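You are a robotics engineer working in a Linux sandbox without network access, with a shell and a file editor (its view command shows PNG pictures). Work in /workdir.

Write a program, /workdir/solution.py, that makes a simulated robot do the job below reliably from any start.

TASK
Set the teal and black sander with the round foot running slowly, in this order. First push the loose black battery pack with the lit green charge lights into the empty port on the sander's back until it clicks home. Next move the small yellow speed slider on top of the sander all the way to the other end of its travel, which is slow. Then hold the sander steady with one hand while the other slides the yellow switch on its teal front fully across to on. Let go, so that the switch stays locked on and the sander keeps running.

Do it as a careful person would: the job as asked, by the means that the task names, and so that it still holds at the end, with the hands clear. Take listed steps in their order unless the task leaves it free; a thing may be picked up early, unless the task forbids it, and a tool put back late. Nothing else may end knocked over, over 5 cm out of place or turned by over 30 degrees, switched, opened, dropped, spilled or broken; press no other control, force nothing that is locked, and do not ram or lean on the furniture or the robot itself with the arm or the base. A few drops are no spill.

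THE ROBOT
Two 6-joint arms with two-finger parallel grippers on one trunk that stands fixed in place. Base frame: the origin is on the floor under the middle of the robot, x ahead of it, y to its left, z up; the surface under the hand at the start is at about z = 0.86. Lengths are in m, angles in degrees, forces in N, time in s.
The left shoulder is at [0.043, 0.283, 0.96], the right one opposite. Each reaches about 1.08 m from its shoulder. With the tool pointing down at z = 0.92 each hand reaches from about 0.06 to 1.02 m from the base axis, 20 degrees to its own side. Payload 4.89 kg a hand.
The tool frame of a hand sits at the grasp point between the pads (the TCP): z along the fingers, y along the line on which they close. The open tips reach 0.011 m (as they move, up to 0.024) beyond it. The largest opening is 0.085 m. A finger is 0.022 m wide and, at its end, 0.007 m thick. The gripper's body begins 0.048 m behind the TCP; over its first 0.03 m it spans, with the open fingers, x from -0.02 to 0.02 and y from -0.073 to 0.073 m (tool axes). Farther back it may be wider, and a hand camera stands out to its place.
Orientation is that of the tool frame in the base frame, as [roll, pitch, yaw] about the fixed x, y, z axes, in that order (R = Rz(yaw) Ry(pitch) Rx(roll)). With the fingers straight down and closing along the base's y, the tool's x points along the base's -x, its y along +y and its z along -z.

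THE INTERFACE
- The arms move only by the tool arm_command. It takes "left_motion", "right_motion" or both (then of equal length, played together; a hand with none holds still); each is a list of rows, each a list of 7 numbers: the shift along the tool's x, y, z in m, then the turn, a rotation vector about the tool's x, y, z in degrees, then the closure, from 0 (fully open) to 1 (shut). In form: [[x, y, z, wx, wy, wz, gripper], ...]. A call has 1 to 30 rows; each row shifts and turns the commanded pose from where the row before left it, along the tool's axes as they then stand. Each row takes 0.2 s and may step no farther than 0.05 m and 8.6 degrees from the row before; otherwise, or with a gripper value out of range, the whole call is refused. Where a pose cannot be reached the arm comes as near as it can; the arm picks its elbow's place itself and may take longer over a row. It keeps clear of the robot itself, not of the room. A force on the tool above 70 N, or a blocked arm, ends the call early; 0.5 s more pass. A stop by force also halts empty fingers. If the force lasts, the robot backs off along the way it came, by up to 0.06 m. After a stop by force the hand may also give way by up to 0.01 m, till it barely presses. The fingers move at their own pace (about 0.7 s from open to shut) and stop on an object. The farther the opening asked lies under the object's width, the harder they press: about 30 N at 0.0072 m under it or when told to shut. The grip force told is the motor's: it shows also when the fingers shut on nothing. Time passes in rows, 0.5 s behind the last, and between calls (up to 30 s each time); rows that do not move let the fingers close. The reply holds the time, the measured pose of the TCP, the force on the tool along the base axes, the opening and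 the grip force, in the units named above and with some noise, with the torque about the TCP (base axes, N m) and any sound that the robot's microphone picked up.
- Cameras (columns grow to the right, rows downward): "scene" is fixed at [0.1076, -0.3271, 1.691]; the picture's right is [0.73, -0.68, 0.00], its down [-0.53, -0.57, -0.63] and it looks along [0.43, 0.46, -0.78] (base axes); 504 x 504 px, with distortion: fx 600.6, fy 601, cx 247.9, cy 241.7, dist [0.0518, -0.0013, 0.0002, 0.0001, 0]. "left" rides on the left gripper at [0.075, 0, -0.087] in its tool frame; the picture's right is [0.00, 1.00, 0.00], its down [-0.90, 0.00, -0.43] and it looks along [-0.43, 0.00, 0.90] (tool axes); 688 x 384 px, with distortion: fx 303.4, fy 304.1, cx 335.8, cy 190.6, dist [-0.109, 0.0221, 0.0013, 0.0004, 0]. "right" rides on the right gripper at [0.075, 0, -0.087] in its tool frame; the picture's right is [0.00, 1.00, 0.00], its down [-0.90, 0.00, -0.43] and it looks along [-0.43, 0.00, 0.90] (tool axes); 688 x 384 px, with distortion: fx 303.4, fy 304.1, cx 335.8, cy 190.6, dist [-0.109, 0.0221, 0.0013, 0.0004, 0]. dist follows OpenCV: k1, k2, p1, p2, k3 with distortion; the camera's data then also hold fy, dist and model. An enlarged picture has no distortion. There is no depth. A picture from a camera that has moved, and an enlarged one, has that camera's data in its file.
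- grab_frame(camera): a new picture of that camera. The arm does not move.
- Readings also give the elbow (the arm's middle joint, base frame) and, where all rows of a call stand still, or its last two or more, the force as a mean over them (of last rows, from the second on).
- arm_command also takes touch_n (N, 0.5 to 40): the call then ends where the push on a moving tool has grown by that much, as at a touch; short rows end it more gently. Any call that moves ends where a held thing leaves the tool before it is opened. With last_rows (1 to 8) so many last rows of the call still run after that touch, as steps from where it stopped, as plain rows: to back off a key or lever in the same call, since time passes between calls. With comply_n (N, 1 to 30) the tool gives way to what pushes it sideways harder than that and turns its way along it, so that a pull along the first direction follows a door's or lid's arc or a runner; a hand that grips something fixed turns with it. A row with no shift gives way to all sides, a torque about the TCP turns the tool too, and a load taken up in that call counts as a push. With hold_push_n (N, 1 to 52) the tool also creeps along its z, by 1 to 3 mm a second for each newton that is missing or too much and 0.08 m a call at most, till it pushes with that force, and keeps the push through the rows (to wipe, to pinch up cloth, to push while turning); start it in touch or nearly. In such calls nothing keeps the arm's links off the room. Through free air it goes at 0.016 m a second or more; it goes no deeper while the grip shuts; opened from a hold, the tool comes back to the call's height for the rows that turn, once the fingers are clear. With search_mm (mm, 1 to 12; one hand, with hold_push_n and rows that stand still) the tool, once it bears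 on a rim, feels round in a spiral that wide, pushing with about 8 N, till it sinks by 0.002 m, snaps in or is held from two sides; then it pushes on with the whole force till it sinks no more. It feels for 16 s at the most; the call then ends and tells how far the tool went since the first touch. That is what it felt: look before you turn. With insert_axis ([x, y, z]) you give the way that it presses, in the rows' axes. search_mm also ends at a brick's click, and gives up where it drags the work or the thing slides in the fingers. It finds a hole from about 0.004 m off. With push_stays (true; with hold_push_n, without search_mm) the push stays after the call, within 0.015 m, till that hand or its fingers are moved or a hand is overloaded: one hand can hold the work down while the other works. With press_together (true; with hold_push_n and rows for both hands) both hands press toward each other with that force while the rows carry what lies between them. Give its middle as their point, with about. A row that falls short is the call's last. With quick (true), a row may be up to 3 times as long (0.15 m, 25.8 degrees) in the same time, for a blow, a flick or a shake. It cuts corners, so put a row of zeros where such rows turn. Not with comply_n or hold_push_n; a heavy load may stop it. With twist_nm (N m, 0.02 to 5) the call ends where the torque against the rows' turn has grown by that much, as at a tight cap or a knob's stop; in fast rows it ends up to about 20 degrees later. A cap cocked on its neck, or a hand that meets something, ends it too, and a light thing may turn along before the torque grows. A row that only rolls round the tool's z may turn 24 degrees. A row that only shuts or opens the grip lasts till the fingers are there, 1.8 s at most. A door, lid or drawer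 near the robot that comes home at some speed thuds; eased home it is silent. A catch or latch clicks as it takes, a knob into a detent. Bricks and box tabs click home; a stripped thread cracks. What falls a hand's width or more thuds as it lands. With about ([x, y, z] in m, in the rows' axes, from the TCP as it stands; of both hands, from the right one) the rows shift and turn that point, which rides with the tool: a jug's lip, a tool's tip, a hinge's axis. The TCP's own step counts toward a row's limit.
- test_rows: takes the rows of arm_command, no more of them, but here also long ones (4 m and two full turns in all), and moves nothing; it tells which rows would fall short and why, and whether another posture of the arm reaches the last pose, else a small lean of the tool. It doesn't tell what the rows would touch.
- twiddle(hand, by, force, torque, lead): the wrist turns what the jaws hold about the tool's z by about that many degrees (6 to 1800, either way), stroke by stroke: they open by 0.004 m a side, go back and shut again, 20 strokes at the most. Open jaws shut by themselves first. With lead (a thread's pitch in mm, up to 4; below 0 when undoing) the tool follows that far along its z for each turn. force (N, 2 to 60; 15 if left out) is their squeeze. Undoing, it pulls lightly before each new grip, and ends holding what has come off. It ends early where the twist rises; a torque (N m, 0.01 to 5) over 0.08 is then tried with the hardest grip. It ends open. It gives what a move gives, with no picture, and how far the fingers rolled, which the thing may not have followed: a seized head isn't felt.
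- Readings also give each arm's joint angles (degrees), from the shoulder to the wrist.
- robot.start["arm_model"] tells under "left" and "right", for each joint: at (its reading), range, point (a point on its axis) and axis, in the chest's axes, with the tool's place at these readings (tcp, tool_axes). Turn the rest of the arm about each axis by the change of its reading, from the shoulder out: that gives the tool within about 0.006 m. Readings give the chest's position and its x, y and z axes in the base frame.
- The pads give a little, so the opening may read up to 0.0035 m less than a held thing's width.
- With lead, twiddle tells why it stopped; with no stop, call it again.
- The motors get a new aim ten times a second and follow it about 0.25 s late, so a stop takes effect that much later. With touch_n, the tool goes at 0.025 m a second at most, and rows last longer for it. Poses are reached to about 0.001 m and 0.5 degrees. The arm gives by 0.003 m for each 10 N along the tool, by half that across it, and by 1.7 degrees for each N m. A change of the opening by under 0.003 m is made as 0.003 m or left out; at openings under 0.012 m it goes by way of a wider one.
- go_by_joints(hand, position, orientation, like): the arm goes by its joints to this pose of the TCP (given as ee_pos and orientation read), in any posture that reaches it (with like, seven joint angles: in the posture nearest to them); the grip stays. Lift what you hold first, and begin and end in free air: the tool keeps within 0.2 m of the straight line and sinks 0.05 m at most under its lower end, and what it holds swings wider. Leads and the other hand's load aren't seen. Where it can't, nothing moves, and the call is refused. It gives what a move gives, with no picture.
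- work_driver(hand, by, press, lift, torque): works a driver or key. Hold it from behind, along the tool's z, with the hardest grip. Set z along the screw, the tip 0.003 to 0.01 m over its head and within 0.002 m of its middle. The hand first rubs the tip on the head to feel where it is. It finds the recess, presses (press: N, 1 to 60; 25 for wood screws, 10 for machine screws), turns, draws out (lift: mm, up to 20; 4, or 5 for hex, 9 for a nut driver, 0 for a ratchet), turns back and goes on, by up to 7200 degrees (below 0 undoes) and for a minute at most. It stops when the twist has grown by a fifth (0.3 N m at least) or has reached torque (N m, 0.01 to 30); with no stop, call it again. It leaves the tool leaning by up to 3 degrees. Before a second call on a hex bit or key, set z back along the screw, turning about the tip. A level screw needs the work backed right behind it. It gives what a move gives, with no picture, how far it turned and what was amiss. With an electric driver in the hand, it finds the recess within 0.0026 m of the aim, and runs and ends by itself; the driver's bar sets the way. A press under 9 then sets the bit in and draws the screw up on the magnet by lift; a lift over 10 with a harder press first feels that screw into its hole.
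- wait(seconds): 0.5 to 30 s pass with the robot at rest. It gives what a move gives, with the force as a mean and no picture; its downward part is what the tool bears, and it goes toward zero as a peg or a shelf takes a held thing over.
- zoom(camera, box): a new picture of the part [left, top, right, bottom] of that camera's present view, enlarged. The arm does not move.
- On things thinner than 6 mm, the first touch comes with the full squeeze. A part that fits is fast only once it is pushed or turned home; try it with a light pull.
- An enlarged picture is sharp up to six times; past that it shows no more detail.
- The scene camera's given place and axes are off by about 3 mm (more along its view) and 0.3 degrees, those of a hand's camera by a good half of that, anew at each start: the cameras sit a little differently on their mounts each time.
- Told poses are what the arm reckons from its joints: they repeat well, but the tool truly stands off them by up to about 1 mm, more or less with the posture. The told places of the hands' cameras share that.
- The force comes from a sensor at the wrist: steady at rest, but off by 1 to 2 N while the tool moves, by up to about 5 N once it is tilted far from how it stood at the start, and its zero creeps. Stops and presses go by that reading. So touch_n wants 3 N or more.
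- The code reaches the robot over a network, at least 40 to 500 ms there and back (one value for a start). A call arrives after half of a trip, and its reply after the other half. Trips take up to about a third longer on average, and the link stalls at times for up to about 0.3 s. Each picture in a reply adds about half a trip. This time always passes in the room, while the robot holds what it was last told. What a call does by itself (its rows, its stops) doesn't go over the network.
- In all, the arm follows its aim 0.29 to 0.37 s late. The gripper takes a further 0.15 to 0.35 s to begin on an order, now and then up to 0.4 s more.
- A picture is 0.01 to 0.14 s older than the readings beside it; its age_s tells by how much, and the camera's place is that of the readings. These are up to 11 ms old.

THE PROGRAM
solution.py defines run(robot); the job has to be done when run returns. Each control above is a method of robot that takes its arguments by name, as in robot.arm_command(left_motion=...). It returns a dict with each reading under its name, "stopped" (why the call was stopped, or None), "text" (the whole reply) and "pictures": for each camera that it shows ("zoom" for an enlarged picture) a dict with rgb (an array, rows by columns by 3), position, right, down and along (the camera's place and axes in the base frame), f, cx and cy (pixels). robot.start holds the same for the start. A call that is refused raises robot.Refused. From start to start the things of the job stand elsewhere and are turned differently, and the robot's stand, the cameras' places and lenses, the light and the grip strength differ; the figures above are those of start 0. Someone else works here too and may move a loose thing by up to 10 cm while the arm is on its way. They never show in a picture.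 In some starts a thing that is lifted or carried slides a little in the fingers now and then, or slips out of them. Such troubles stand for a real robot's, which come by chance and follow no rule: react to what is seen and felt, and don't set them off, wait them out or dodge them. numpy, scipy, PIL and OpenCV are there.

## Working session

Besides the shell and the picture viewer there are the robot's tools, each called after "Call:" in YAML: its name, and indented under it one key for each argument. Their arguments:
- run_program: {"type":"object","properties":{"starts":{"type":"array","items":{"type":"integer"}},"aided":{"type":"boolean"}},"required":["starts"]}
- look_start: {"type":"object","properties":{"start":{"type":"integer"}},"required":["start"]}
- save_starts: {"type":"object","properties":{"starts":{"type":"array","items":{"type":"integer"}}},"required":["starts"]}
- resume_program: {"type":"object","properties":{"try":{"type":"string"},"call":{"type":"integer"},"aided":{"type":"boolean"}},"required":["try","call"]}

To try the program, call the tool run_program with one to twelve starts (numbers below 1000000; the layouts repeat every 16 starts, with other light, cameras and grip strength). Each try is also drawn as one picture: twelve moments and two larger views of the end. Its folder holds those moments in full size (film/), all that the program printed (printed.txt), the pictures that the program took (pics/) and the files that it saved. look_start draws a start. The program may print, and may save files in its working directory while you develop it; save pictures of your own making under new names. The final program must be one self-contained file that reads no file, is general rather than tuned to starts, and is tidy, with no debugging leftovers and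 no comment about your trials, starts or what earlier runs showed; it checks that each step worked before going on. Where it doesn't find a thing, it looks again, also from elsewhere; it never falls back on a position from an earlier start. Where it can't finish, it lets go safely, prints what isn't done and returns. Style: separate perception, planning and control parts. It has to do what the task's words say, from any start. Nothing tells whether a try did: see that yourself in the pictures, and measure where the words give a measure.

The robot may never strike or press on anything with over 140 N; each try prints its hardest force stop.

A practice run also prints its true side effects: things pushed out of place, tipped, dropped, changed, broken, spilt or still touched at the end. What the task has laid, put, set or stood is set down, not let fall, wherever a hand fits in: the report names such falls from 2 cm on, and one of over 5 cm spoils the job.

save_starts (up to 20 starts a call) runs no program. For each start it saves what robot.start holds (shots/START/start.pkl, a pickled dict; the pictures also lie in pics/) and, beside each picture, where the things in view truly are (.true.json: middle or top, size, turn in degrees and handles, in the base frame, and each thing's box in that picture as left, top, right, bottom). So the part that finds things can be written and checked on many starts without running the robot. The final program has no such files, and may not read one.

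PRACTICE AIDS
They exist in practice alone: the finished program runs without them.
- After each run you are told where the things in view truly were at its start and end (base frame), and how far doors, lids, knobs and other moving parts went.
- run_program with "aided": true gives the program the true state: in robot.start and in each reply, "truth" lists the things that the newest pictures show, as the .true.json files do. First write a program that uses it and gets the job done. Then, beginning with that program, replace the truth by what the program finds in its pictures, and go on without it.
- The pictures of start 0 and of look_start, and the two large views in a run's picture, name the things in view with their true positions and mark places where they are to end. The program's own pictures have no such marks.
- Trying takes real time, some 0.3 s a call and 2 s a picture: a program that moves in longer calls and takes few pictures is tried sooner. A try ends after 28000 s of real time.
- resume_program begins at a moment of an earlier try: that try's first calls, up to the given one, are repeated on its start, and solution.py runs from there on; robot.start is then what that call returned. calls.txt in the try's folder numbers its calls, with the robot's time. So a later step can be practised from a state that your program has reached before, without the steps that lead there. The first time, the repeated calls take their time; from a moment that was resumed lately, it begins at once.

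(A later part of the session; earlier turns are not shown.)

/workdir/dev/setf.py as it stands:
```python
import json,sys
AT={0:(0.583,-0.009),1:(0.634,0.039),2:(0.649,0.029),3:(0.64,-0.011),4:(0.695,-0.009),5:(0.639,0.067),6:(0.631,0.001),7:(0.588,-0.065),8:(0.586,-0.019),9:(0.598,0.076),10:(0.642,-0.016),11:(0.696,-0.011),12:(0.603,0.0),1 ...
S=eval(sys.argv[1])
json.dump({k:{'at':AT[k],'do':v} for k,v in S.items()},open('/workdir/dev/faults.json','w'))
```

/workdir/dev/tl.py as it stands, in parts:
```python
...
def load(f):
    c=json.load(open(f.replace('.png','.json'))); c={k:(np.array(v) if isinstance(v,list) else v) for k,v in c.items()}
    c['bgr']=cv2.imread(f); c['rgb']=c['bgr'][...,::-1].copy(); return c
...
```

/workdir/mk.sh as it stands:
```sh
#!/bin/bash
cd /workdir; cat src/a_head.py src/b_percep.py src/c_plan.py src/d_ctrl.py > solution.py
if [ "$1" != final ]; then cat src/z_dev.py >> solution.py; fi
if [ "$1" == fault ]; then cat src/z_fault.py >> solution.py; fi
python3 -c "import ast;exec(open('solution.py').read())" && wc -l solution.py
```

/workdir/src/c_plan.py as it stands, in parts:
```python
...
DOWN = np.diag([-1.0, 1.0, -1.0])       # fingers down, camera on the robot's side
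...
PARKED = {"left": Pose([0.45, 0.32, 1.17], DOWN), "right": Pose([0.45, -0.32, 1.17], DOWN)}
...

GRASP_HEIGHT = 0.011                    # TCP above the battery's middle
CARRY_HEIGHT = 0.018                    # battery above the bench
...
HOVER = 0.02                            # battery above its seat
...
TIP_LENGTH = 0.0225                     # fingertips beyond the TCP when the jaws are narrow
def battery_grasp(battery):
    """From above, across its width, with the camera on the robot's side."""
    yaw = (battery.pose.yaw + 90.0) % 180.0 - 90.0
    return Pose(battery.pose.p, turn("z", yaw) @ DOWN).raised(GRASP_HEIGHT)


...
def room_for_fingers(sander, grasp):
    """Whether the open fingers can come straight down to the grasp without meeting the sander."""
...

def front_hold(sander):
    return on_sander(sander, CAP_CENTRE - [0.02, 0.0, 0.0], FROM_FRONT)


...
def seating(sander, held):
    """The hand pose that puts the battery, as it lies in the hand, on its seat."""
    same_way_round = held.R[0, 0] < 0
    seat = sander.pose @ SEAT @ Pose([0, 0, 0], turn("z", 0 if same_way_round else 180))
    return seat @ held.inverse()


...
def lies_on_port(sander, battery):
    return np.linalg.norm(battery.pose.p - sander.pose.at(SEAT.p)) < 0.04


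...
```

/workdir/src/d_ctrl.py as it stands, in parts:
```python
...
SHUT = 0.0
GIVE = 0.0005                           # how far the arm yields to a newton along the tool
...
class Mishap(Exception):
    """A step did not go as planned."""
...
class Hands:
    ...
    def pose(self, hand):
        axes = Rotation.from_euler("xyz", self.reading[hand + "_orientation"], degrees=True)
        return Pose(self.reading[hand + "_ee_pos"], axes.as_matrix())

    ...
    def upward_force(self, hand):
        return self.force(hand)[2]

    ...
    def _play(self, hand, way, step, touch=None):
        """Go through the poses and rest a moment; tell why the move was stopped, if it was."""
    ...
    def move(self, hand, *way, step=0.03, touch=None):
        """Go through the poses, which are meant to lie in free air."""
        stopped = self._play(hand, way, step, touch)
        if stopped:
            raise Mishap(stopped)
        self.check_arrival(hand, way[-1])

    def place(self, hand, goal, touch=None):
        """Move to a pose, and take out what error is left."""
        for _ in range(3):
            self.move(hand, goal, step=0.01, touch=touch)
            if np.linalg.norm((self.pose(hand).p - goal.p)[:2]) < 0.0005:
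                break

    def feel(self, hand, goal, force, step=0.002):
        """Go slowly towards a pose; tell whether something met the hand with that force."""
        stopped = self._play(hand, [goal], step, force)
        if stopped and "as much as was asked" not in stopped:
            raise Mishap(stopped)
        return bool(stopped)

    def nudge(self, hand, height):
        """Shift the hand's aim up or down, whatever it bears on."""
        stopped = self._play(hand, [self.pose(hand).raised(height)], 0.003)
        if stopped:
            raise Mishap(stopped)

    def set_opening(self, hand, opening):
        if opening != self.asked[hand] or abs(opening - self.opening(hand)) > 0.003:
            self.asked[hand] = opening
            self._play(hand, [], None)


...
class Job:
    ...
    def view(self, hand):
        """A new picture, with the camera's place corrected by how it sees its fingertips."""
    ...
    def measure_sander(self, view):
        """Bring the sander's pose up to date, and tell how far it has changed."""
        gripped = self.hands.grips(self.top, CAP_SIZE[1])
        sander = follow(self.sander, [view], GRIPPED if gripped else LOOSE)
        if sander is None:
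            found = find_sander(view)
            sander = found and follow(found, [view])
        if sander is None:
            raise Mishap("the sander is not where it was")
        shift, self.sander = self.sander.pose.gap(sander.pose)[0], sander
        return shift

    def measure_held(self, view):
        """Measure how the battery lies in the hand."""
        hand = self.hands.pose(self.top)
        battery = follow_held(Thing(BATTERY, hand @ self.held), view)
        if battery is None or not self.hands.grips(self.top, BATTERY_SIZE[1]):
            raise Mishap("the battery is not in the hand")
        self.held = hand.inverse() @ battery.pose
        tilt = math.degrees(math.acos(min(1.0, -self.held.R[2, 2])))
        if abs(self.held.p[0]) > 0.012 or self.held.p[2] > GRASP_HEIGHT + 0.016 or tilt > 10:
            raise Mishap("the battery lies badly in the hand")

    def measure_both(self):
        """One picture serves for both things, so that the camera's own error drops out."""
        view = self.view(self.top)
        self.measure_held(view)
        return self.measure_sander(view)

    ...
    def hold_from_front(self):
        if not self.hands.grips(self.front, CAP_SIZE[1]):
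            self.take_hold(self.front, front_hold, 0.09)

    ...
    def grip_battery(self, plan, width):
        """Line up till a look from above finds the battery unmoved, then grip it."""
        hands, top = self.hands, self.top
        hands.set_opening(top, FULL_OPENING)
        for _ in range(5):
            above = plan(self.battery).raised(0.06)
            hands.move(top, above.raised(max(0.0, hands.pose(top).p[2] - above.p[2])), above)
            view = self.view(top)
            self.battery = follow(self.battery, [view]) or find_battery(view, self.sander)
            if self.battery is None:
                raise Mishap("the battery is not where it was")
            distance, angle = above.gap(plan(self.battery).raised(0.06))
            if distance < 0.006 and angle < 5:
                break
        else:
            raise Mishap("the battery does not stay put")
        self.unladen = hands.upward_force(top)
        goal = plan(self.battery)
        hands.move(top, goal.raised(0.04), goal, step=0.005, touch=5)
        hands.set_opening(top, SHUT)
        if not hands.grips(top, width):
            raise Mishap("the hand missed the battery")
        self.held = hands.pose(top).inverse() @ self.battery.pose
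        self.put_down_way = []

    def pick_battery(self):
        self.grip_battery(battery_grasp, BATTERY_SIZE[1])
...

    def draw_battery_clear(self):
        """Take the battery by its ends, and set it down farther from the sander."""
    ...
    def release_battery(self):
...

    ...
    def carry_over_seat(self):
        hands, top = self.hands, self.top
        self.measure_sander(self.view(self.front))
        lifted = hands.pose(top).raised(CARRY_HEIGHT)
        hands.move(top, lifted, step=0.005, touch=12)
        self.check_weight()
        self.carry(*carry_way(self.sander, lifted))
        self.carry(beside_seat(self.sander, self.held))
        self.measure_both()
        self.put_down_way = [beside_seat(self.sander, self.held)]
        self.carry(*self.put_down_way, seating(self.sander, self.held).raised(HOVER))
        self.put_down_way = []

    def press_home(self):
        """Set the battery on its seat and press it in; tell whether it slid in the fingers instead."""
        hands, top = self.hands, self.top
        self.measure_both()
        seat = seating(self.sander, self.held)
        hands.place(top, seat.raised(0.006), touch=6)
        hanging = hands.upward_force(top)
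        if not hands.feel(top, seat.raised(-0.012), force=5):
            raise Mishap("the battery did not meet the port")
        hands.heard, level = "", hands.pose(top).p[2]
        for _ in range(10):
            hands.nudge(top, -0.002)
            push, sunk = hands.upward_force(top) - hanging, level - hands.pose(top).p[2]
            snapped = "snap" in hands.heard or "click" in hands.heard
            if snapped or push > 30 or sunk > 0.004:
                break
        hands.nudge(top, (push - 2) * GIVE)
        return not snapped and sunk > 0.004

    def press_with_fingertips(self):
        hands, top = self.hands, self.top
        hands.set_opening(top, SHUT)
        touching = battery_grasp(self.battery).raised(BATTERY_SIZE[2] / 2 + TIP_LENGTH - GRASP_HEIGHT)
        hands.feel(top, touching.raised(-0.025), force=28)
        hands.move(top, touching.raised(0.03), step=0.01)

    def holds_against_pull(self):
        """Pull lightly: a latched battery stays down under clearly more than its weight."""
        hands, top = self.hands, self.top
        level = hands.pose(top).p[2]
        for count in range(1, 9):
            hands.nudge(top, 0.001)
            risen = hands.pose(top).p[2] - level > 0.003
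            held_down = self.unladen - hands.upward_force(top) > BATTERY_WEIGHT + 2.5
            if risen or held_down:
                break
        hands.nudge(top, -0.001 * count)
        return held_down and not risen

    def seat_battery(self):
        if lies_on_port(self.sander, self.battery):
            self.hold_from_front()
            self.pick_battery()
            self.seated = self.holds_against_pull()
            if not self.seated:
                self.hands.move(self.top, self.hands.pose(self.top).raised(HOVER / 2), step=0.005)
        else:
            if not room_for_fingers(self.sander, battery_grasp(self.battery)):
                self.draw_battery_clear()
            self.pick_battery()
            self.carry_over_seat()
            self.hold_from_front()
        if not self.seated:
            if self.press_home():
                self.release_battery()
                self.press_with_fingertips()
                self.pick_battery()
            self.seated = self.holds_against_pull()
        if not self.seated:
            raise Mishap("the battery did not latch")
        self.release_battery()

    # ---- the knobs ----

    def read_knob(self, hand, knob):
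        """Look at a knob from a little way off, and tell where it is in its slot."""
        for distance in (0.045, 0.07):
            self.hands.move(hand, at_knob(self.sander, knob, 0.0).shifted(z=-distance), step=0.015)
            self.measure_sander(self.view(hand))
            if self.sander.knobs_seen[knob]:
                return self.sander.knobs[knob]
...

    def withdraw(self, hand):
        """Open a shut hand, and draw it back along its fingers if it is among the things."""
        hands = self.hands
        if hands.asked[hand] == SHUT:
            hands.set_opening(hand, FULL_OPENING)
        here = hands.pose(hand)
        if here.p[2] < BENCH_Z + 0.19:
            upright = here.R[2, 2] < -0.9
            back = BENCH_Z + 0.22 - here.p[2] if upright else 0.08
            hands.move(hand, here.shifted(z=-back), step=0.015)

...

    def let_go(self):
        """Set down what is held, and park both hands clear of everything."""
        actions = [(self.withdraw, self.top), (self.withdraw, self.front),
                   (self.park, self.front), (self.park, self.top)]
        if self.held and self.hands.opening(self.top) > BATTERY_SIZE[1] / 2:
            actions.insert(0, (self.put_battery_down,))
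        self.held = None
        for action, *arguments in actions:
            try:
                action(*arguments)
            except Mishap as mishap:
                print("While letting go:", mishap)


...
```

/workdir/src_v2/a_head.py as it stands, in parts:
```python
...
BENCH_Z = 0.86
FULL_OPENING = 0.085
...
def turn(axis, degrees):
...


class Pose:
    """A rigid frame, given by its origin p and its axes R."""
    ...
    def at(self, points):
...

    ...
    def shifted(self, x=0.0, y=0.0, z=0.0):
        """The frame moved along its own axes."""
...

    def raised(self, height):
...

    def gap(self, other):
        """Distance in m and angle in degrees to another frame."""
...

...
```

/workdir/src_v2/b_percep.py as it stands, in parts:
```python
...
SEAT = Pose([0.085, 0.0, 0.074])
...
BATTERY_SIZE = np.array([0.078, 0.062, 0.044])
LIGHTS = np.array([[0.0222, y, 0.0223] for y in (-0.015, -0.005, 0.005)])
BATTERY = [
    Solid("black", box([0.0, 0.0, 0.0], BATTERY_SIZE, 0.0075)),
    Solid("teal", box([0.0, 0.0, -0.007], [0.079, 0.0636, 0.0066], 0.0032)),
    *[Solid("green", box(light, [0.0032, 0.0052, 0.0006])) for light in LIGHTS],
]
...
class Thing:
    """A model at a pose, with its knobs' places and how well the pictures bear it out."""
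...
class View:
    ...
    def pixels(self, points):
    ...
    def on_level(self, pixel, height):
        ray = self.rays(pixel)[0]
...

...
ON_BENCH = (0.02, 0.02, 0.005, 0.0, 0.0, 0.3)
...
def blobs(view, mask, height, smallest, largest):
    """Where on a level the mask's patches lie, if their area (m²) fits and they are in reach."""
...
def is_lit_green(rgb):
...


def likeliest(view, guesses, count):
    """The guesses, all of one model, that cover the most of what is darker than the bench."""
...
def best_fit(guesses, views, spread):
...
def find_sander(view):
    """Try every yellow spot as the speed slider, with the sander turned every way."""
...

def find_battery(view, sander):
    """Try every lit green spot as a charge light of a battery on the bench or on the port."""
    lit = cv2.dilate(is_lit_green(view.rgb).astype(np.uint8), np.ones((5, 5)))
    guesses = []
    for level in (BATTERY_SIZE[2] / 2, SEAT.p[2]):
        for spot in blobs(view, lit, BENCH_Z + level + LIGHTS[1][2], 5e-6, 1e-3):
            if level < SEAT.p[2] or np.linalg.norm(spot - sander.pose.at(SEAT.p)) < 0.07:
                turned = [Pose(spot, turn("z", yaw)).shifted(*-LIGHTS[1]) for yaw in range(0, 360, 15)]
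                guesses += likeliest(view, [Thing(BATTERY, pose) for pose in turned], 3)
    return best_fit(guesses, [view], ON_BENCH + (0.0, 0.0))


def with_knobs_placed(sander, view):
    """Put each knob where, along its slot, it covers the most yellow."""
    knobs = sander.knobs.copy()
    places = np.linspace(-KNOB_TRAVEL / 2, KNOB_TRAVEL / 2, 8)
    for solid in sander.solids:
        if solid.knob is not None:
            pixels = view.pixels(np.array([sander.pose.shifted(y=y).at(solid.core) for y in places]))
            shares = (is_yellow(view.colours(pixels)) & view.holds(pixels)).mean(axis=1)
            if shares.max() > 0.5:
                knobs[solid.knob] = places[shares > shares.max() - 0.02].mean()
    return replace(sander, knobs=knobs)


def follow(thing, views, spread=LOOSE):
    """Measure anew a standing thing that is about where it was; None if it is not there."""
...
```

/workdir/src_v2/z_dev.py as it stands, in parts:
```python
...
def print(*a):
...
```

```bash
cd /workdir && grep -A3 -E '^ *(54|62|64|66)  PICTURE' runs/027_start9/trace.txt | sed -e 's/  TRUE.*pack/ pack/; s/  */ /g' | cut -c1-150; python3 - <<'EOF'
import pickle
L=pickle.load(open('/workdir/runs/027_start6/log.pkl','rb'))
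print([l for l in L[37][2]['text'].splitlines() if ':' not in l[:24] or 'short' in l or 'reach' in l][:5], L[37][2]['stopped'])
L=pickle.load(open('/workdir/runs/027_start9/log.pkl','rb'))
for i in (46,47,57): print(L[i][2]['text'][-330:], '\n--')
EOF
ls runs/027_start9/pics runs/027_start11/pics | head -60 | tr '\n' ' '; cat dev/mont.py
```

```text
 54 PICTURE right survey/view pack [0.713, 0.072, 0.934] 120.0 t0 slider 0.014 switch 0.0
 find_sander S [0.6371, 0.0272, 0.8609] yaw 30.93 tilt [0.0, 0.0] k [-7.3, 0.0] (True, False) sup 0.74
 find_battery B [0.7615, 0.0893, 0.8824] yaw 33.33 tilt [0.0, -0.0] k [0.0, 0.0] (False, False) sup 0.66
 TEST every row is in reach
--
 62 PICTURE right survey/view pack [0.713, 0.072, 0.934] 120.0 t0 slider 0.014 switch 0.0
 find_sander S [0.6362, 0.0269, 0.8624] yaw 29.78 tilt [-0.0, -0.0] k [-6.7, 6.6] (True, True) sup 0.85
 find_battery None
 63 132.8 survey/move r [0.3795, -0.0301, 1.1501] [-179.9, 0.0, 179.8] F[-0.6, -0.3, -0.1] o0.0852 
 64 PICTURE right survey/view pack [0.713, 0.072, 0.934] 120.0 t0 slider 0.014 switch 0.0
 find_battery None
 65 136.1 survey/move r [0.6605, -0.0789, 1.1703] [-179.9, 0.0, -179.7] F[-0.2, -0.6, 0.0] o0.0852 
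 66 PICTURE right survey/view pack [0.713, 0.072, 0.934] 120.0 t0 slider 0.014 switch 0.0
 find_battery B [0.7119, 0.0688, 0.9383] yaw 31.04 tilt [0.0, -0.0] k [0.0, 0.0] (False, False) sup 0.82
 TEST every row is in reach
 68 139.9 choose_roles/move r [0.4496, -0.3193, 1.169] [179.9, 0.0, 179.9] F[-0.6, -1.0, 0.0] o0.0852 
['left hand out of reach, approached as far as the arm can: row 1 (row 1: joint 3 at its end (1 is at the shoulder); short by 0.007 m and 0.0 degrees)', "left joints allow a turn about the tool's z of: [230.0, -110.0]"] None
ht_opening: 0.0621
right_grasp_force: 36.4
right_joint angles: [27.5, 48.4, 0.0, 45.7, 93.5, 90.0, -2.7]
right_elbow: [0.3392, -0.2671, 1.242]
left joints allow a turn about the tool's z of: [230.0, -110.0]
chest position: [0.0001, 0.0001, 0.96]
chest axes: [[1.0, -0.0001, -0.0001], [0.0001, 1.0, -0.0001], [0.0001, 0.0001, 1.0]] 
--
0.2671, 1.242]
right hand out of reach, approached as far as the arm can: row 1 (row 1: the arm would meet the other arm; short by 0.004 m and 0.0 degrees)
right joints allow a turn about the tool's z of: [170.0, -170.0]
chest position: [0.0001, 0.0001, 0.96]
chest axes: [[1.0, 0.0, -0.0001], [0.0, 1.0, 0.0], [0.0001, 0.0, 1.0]] 
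--

right_opening: 0.0852
right_grasp_force: 0.0
right_joint angles: [-4.8, -15.0, 0.0, 98.8, 84.1, 90.2, -4.7]
right_elbow: [-0.049, -0.4039, 1.3701]
left joints allow a turn about the tool's z of: [220.0, -120.0]
chest position: [-0.0013, -0.0001, 0.96]
chest axes: [[1.0, 0.0, 0.0014], [0.0, 1.0, 0.0001], [-0.0014, -0.0001, 1.0]] 
--
runs/027_start11/pics: 000_left.json 000_left.png 000_right.json 000_right.png 000_scene.json 000_scene.png 005_right.json 005_right.png 008_right.json 008_right.png 021_right.json 021_right.png 025_right.json 025_right.png 029_right.json 029_right.png 030_left.json 030_left.png 040_right.json 040_right.png 044_right.json 044_right.png 048_right.json 048_right.png 049_left.json 049_left.png 058_right.json 058_right.png 062_right.json 062_right.png 065_right.json 065_right.png 069_right.json 069_right.png 070_left.json 070_left.png 079_right.json 079_right.png 082_right.json 082_right.png 086_right.json 086_right.png 087_left.json 087_left.png 096_right.json 096_right.png 099_right.json 099_right.png 103_right.json 103_right.png 104_left.json 104_left.png 112_right.json 112_right.png 116_right.json 116_right.png 120_right.json 120_right.png 121_left.json import cv2,glob,numpy as np,sys
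def mont(fs,out='v/a.png',cols=2,W=688,H=384,gamma=0.7):
    ims=[]
    for f in fs:
        i=cv2.imread(f) if isinstance(f,str) else f
        if i.shape[1]>i.shape[0]*1.3: i=i[::-1,::-1]
        s=min(W/i.shape[1],H/i.shape[0]); i=cv2.resize(i,None,fx=s,fy=s,interpolation=cv2.INTER_AREA)[:H,:W]
        i=(255*(i/255.)**gamma).astype('uint8')
        i=cv2.copyMakeBorder(i,0,H-i.shape[0],0,W-i.shape[1],0)
        if isinstance(f,str): cv2.putText(i,f.split('/')[1][:14]+' '+f.split('/')[-1][:-4],(4,14),0,0.45,(255,0,255),1)
        ims.append(i)
    while len(ims)%cols: ims.append(np.zeros_like(ims[0]))
    cv2.imwrite(out,np.vstack([np.hstack(ims[i:i+cols]) for i in range(0,len(ims),cols)]))
if __name__=='__main__': mont(sys.argv[1:])
```

```bash
cd /workdir && python3 dev/mont.py runs/027_start9/pics/054_right.png runs/027_start9/pics/062_right.png runs/027_start11/pics/030_left.png runs/027_start11/pics/021_right.png; grep -A3 -E '^ *(21|30)  PICTURE' runs/027_start11/trace.txt | sed -e 's/  TRUE.*sander \[/ S[/; s/  */ /g' | cut -c1-150
```

```text
 30 PICTURE right survey/view S[0.766, 0.015, 0.929] -108.0 t0 pack [0.45, 0.0, 0.882] 90.0 t0 slider 0.014 switch 0.0
 find_sander S [0.7335, 0.024, 0.8606] yaw -18.67 tilt [0.0, -0.0] k [-7.3, 6.9] (True, True) sup 0.83
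 find_battery B [0.4497, 0.0007, 0.877] yaw -0.89 tilt [0.0, 0.0] k [0.0, 0.0] (False, False) sup 0.90
 TEST every row is in reach[ WARN:0@0.009] global loadsave.cpp:275 findDecoder imread_('runs/027_start9/pics/054_right.png'): can't open/read file: check file path/integrity
Traceback (most recent call last):
  File "/workdir/dev/mont.py", line 14, in <module>
    if __name__=='__main__': mont(sys.argv[1:])
                             ~~~~^^^^^^^^^^^^^^
  File "/workdir/dev/mont.py", line 6, in mont
    if i.shape[1]>i.shape[0]*1.3: i=i[::-1,::-1]
       ^^^^^^^
AttributeError: 'NoneType' object has no attribute 'shape'
```

View /workdir/v/a.png

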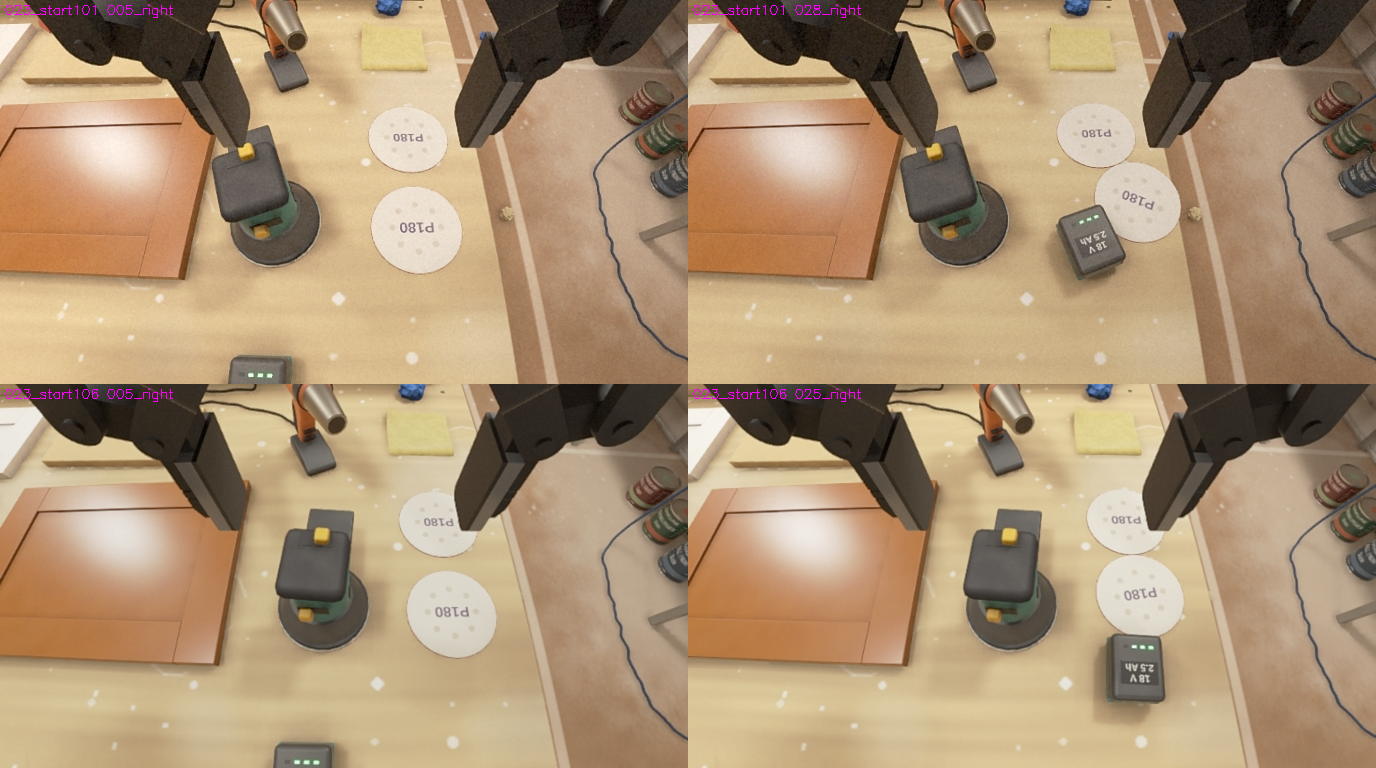

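```bash
cd /workdir && ls runs/027_start9/pics | grep png | tr '\n' ' '; echo; grep -n PICTURE runs/027_start9/trace.txt | cut -c1-60 | head -12;  grep -A3 PICTURE runs/027_start11/trace.txt | sed -e 's/  TRUE.*sander \[/ S[/; s/  */ /g' | cut -c1-130 | sed -n '14,28p'
```

```text
000_left.png 000_right.png 000_scene.png 005_right.png 007_right.png 011_right.png 021_right.png 025_right.png 026_left.png 057_right.png 072_right.png 082_right.png 085_right.png 087_right.png 092_right.png 097_left.png 100_left.png 103_left.png 111_left.png 129_left.png 138_left.png 143_left.png 149_right.png 157_right.png 161_right.png 
5:  4  PICTURE right survey/view  TRUE  disc [0.565, 0.073, 
10:  6  PICTURE right survey/view  TRUE  disc [0.565, 0.073,
15:  9  PICTURE right take_hold/view  TRUE  disc [0.565, 0.0
25: 16  PICTURE right pick_battery/grip_battery/view  TRUE  
29: 19  PICTURE right seat_battery/pick_battery/view  TRUE  
31: 20  PICTURE left seat_battery/carry_over_seat/view  TRUE
58: 43  PICTURE right carry_over_seat/measure_both/view  TRU
76: 54  PICTURE right survey/view  TRUE  disc [0.637, 0.028,
88: 62  PICTURE right survey/view  TRUE  disc [0.637, 0.028,
92: 64  PICTURE right survey/view  TRUE  disc [0.637, 0.028,
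95: 66  PICTURE right survey/view  TRUE  disc [0.637, 0.028,
100: 70  PICTURE right hold_from_front/take_hold/view  TRUE 
 TEST every row is in reach
--
 19 PICTURE right pick_battery/grip_battery/view S[0.766, 0.015, 0.929] -108.0 t0 pack [0.45, 0.0, 0.882] 90.0 t0 slider 0.014 swi
 follow B [0.4501, -0.0002, 0.882] yaw -0.15 tilt [0.0, 0.0] k [0.0, 0.0] (False, False) sup 0.72
 20 46.7 pick_battery/grip_battery/move r [0.4498, -0.0006, 0.8936] [-180.0, 0.1, 179.6] F[0.6, -0.4, 0.6] o0.0852 
 21 48.7 pick_battery/grip_battery/set_opening r [0.4498, -0.0004, 0.8939] [-179.9, 0.1, 179.6] F[0.3, -0.5, 0.8] o0.062 
 22 PICTURE right seat_battery/pick_battery/view S[0.766, 0.015, 0.929] -108.0 t0 pack [0.45, 0.0, 0.882] 90.0 t0 slider 0.014 swi
 follow_held B [0.45, 0.0002, 0.8826] yaw -0.18 tilt [-0.1, -0.0] k [0.0, 0.0] (False, False) sup 0.82
 23 PICTURE left seat_battery/carry_over_seat/view S[0.766, 0.015, 0.929] -108.0 t0 pack [0.45, 0.0, 0.882] 90.0 t0 slider 0.014 s
 fingertips_seen B [0.4484, 0.3196, 1.1701] yaw -179.90 tilt [0.0, -0.0] k [0.0, 0.0] (False, False) sup 0.86
 follow None
 find_sander None
--
 30 PICTURE right survey/view S[0.766, 0.015, 0.929] -108.0 t0 pack [0.45, 0.0, 0.882] 90.0 t0 slider 0.014 switch 0.0
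 find_sander S [0.7335, 0.024, 0.8606] yaw -18.67 tilt [0.0, -0.0] k [-7.3, 6.9] (True, True) sup 0.83
```

```bash
cd /workdir && python3 dev/mont.py runs/027_start9/pics/072_right.png runs/027_start9/pics/082_right.png runs/027_start11/pics/030_left.png runs/027_start9/pics/026_left.png
```

```text
(no output)
```

View /workdir/v/a.png

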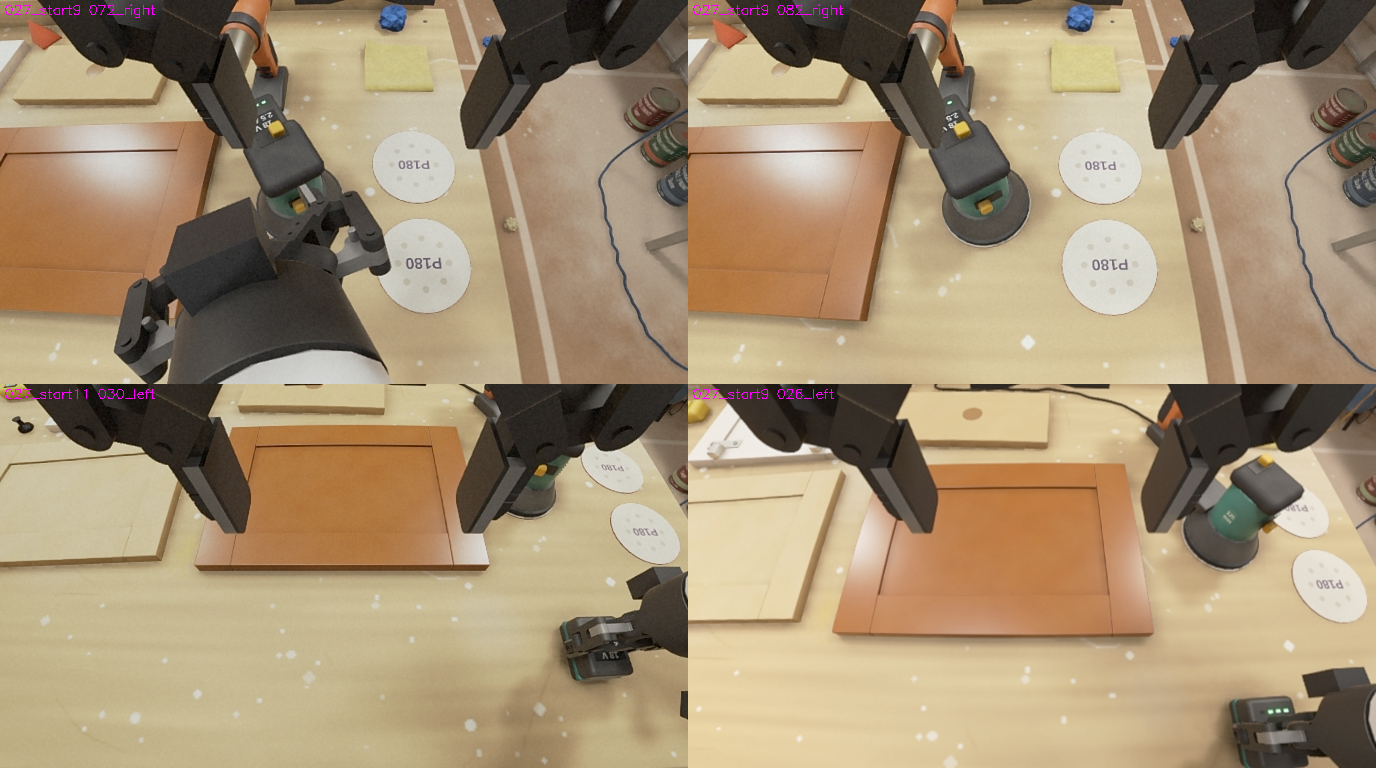

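```bash
cd /workdir && echo "find_sander outside survey:"; for f in runs/02[3-5]*/trace.txt; do awk '/PICTURE/{p=$0} /find_sander|find_battery/{ if (p !~ /survey/) print FILENAME, $1}' $f; done; python3 - <<'EOF'
p='src/b_percep.py'; s=open(p).read()
old=s[s.index("def find_battery(view, sander):"):s.index("def with_knobs_placed")]
new='''def find_battery(view, sander):
    """Try every lit green spot as a charge light: on the port if in line with it, else on the bench."""
    lit = cv2.dilate(is_lit_green(view.rgb).astype(np.uint8), np.ones((5, 5)))
    port = sander.pose.at(SEAT.p)
    guesses = []
    for spot in blobs(view, lit, BENCH_Z + BATTERY_SIZE[2], 5e-6, 1e-3):
        higher = view.on_level(view.pixels(spot), port[2] + LIGHTS[1][2])
        if np.linalg.norm((higher - port)[:2]) < 0.05:
            spot = higher
        turned = [Pose(spot, turn("z", yaw)).shifted(*-LIGHTS[1]) for yaw in range(0, 360, 15)]
        guesses += likeliest(view, [Thing(BATTERY, pose) for pose in turned], 3)
    return best_fit(guesses, [view], ON_BENCH + (0.0, 0.0))


'''
s=s.replace(old,new); open(p,'w').write(s)

p='src/c_plan.py'; s=open(p).read()
s=s.replace('''GRASP_HEIGHT = 0.011 ''','''CLEAR_Z = BENCH_Z + 0.22                # a hand at this height is above all things
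GRASP_HEIGHT = 0.011 ''')
s=s.replace('''def front_hold(sander):''','''def lookout(sander, hand):
    """From here the hand sees the sander from its own side."""
    return Pose(sander.pose.p + [-0.10, 0.26 * np.sign(PARKED[hand].p[1]), 0.31], DOWN)


def front_hold(sander):''')
open(p,'w').write(s)

p='src/d_ctrl.py'; s=open(p).read()
s=s.replace('''    def nudge(self, hand, height):
        """Shift the hand's aim up or down, whatever it bears on."""
        stopped = self._play(hand, [self.pose(hand).raised(height)], 0.003)
''','''    def nudge(self, hand, height, step=0.003):
        """Shift the hand's aim up or down, whatever it bears on and as far as the arm reaches."""
        stopped = self._play(hand, [self.pose(hand).raised(height)], step)
''')
s=s.replace('''        if sander is None:
            found = find_sander(view)
            sander = found and follow(found, [view])
        if sander is None:
            raise Mishap("the sander is not''','''        if sander is None:
            raise Mishap("the sander is not''')
s=s.replace('''            hands.move(top, above.raised(max(0.0, hands.pose(top).p[2] - above.p[2])), above)
''','''            if hands.pose(top).p[2] > CLEAR_Z - 0.03:
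                hands.move(top, above.raised(CLEAR_Z - above.p[2]))
            hands.move(top, above, step=0.01, touch=8)
''')
s=s.replace('''        self.measure_sander(self.view(self.front))
        lifted =''','''        hands.move(self.front, lookout(self.sander, self.front))
        self.measure_sander(self.view(self.front))
        hands.move(self.front, PARKED[self.front])
        lifted =''')
old=s[s.index("    def press_home(self):"):s.index("    def holds_against_pull(self):")]
new='''    def press_home(self):
        """Set the battery on its seat and press it in; tell whether it slid in the fingers instead."""
        hands, top = self.hands, self.top
        self.measure_both()
        seat = seating(self.sander, self.held)
        hands.place(top, seat.raised(0.006), touch=6)
        hanging = hands.upward_force(top)
        if not hands.feel(top, seat.raised(-0.012), force=5):
            raise Mishap("the battery did not meet the port")
        hands.heard, level = "", hands.pose(top).p[2]
        for _ in range(10):
            hands.nudge(top, -0.002)
            push, sunk = hands.upward_force(top) - hanging, level - hands.pose(top).p[2]
            if "snap" in hands.heard or push > 30 or sunk > 0.004:
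                break
        hands.nudge(top, (push - 2) * GIVE)
        return "snap" not in hands.heard and sunk > 0.004

    def press_with_fingertips(self):
        """Press on the battery's top with the hand shut; tell whether it was heard to latch."""
        hands, top = self.hands, self.top
        hands.set_opening(top, SHUT)
        touching = battery_grasp(self.battery).raised(BATTERY_SIZE[2] / 2 + TIP_LENGTH - GRASP_HEIGHT)
        hands.heard = ""
        hands.feel(top, touching.raised(-0.025), force=28)
        hands.move(top, touching.raised(0.03), step=0.01)
        return "snap" in hands.heard

'''
s=s.replace(old,new)
old=s[s.index("    def seat_battery(self):"):s.index("    # ---- the knobs ----")]
new='''    def seat_battery(self):
        if lies_on_port(self.sander, self.battery):
            self.hold_from_front()
            self.pick_battery()
            self.hands.nudge(self.top, HOVER / 2)
        else:
            if not room_for_fingers(self.sander, battery_grasp(self.battery)):
                self.draw_battery_clear()
            self.pick_battery()
            self.carry_over_seat()
            self.hold_from_front()
        slid = self.press_home()
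        self.seated = self.holds_against_pull()
        self.release_battery()
        if slid and not self.seated:
            self.seated = self.press_with_fingertips()
        if not self.seated:
            raise Mishap("the battery did not latch")

'''
s=s.replace(old,new)
old=s[s.index("    def withdraw(self, hand):"):s.index("    def let_go(self):")]
new='''    def rise(self, hand):
        height = CLEAR_Z - self.hands.pose(hand).p[2]
        if height > 0.005:
            self.hands.nudge(hand, height, step=0.015)

    def withdraw(self, hand):
        """Open a shut hand, and draw it back along its fingers if it is among the things."""
        hands = self.hands
        if hands.asked[hand] == SHUT:
            hands.set_opening(hand, FULL_OPENING)
        here = hands.pose(hand)
        if here.R[2, 2] < -0.9:
            self.rise(hand)
        elif here.p[2] < CLEAR_Z - 0.03:
            hands.move(hand, here.shifted(z=-0.08), step=0.015)

    def park(self, hand):
        self.rise(hand)
        self.hands.move(hand, PARKED[hand])
        self.hands.set_opening(hand, FULL_OPENING)

'''
s=s.replace(old,new)
open(p,'w').write(s)
EOF
sed -n '/def seat_battery/,/the knobs/p' src/d_ctrl.py >/dev/null; ./mk.sh fault
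```

```text
find_sander outside survey:
1142 solution.py
```

```bash
cd /workdir && python3 - <<'EOF'
p='src/c_plan.py'; s=open(p).read()
old=s[s.index("def lookout("):s.index("def front_hold(")]
s=s.replace(old,''); open(p,'w').write(s)
p='src/d_ctrl.py'; s=open(p).read()
s=s.replace('''        hands.move(self.front, lookout(self.sander, self.front))
        self.measure_sander(self.view(self.front))
        hands.move(self.front, PARKED[self.front])
''','''        self.glance_at_sander()
''')
s=s.replace('''    def measure_held(self, view):''','''    def glance_at_sander(self):
        """Where the parked front hand can see the sander, check that it has not been moved."""
        view = self.view(self.front)
        seen = follow(self.sander, [view]) or find_sander(view)
        if seen:
            distance, angle = self.sander.pose.gap(seen.pose)
            if distance > 0.02 or angle > 10:
                raise Mishap("the sander has been moved")

    def measure_held(self, view):''')
open(p,'w').write(s)
EOF
cat runs/02[3-7]*/trace.txt | grep -o 'heard: [a-z, ]*' | sed 's/ stopped.*//' | sort | uniq -c
python3 dev/setf.py "{2:['drop',0.01],3:['hoverdrop'],4:['tips'],5:['afterlatch'],6:['drop',0.07],9:['sander',0.07,-0.04,25],10:['sander',0.09,0.03,-20],1:['battery',-0.1,0.0,45],12:['battery',0.03,-0.095,70]}"; ./mk.sh fault
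```

```text
     88 heard: click
      4 heard: pop 
      2 heard: snap
     46 heard: snap 
1144 solution.py
```

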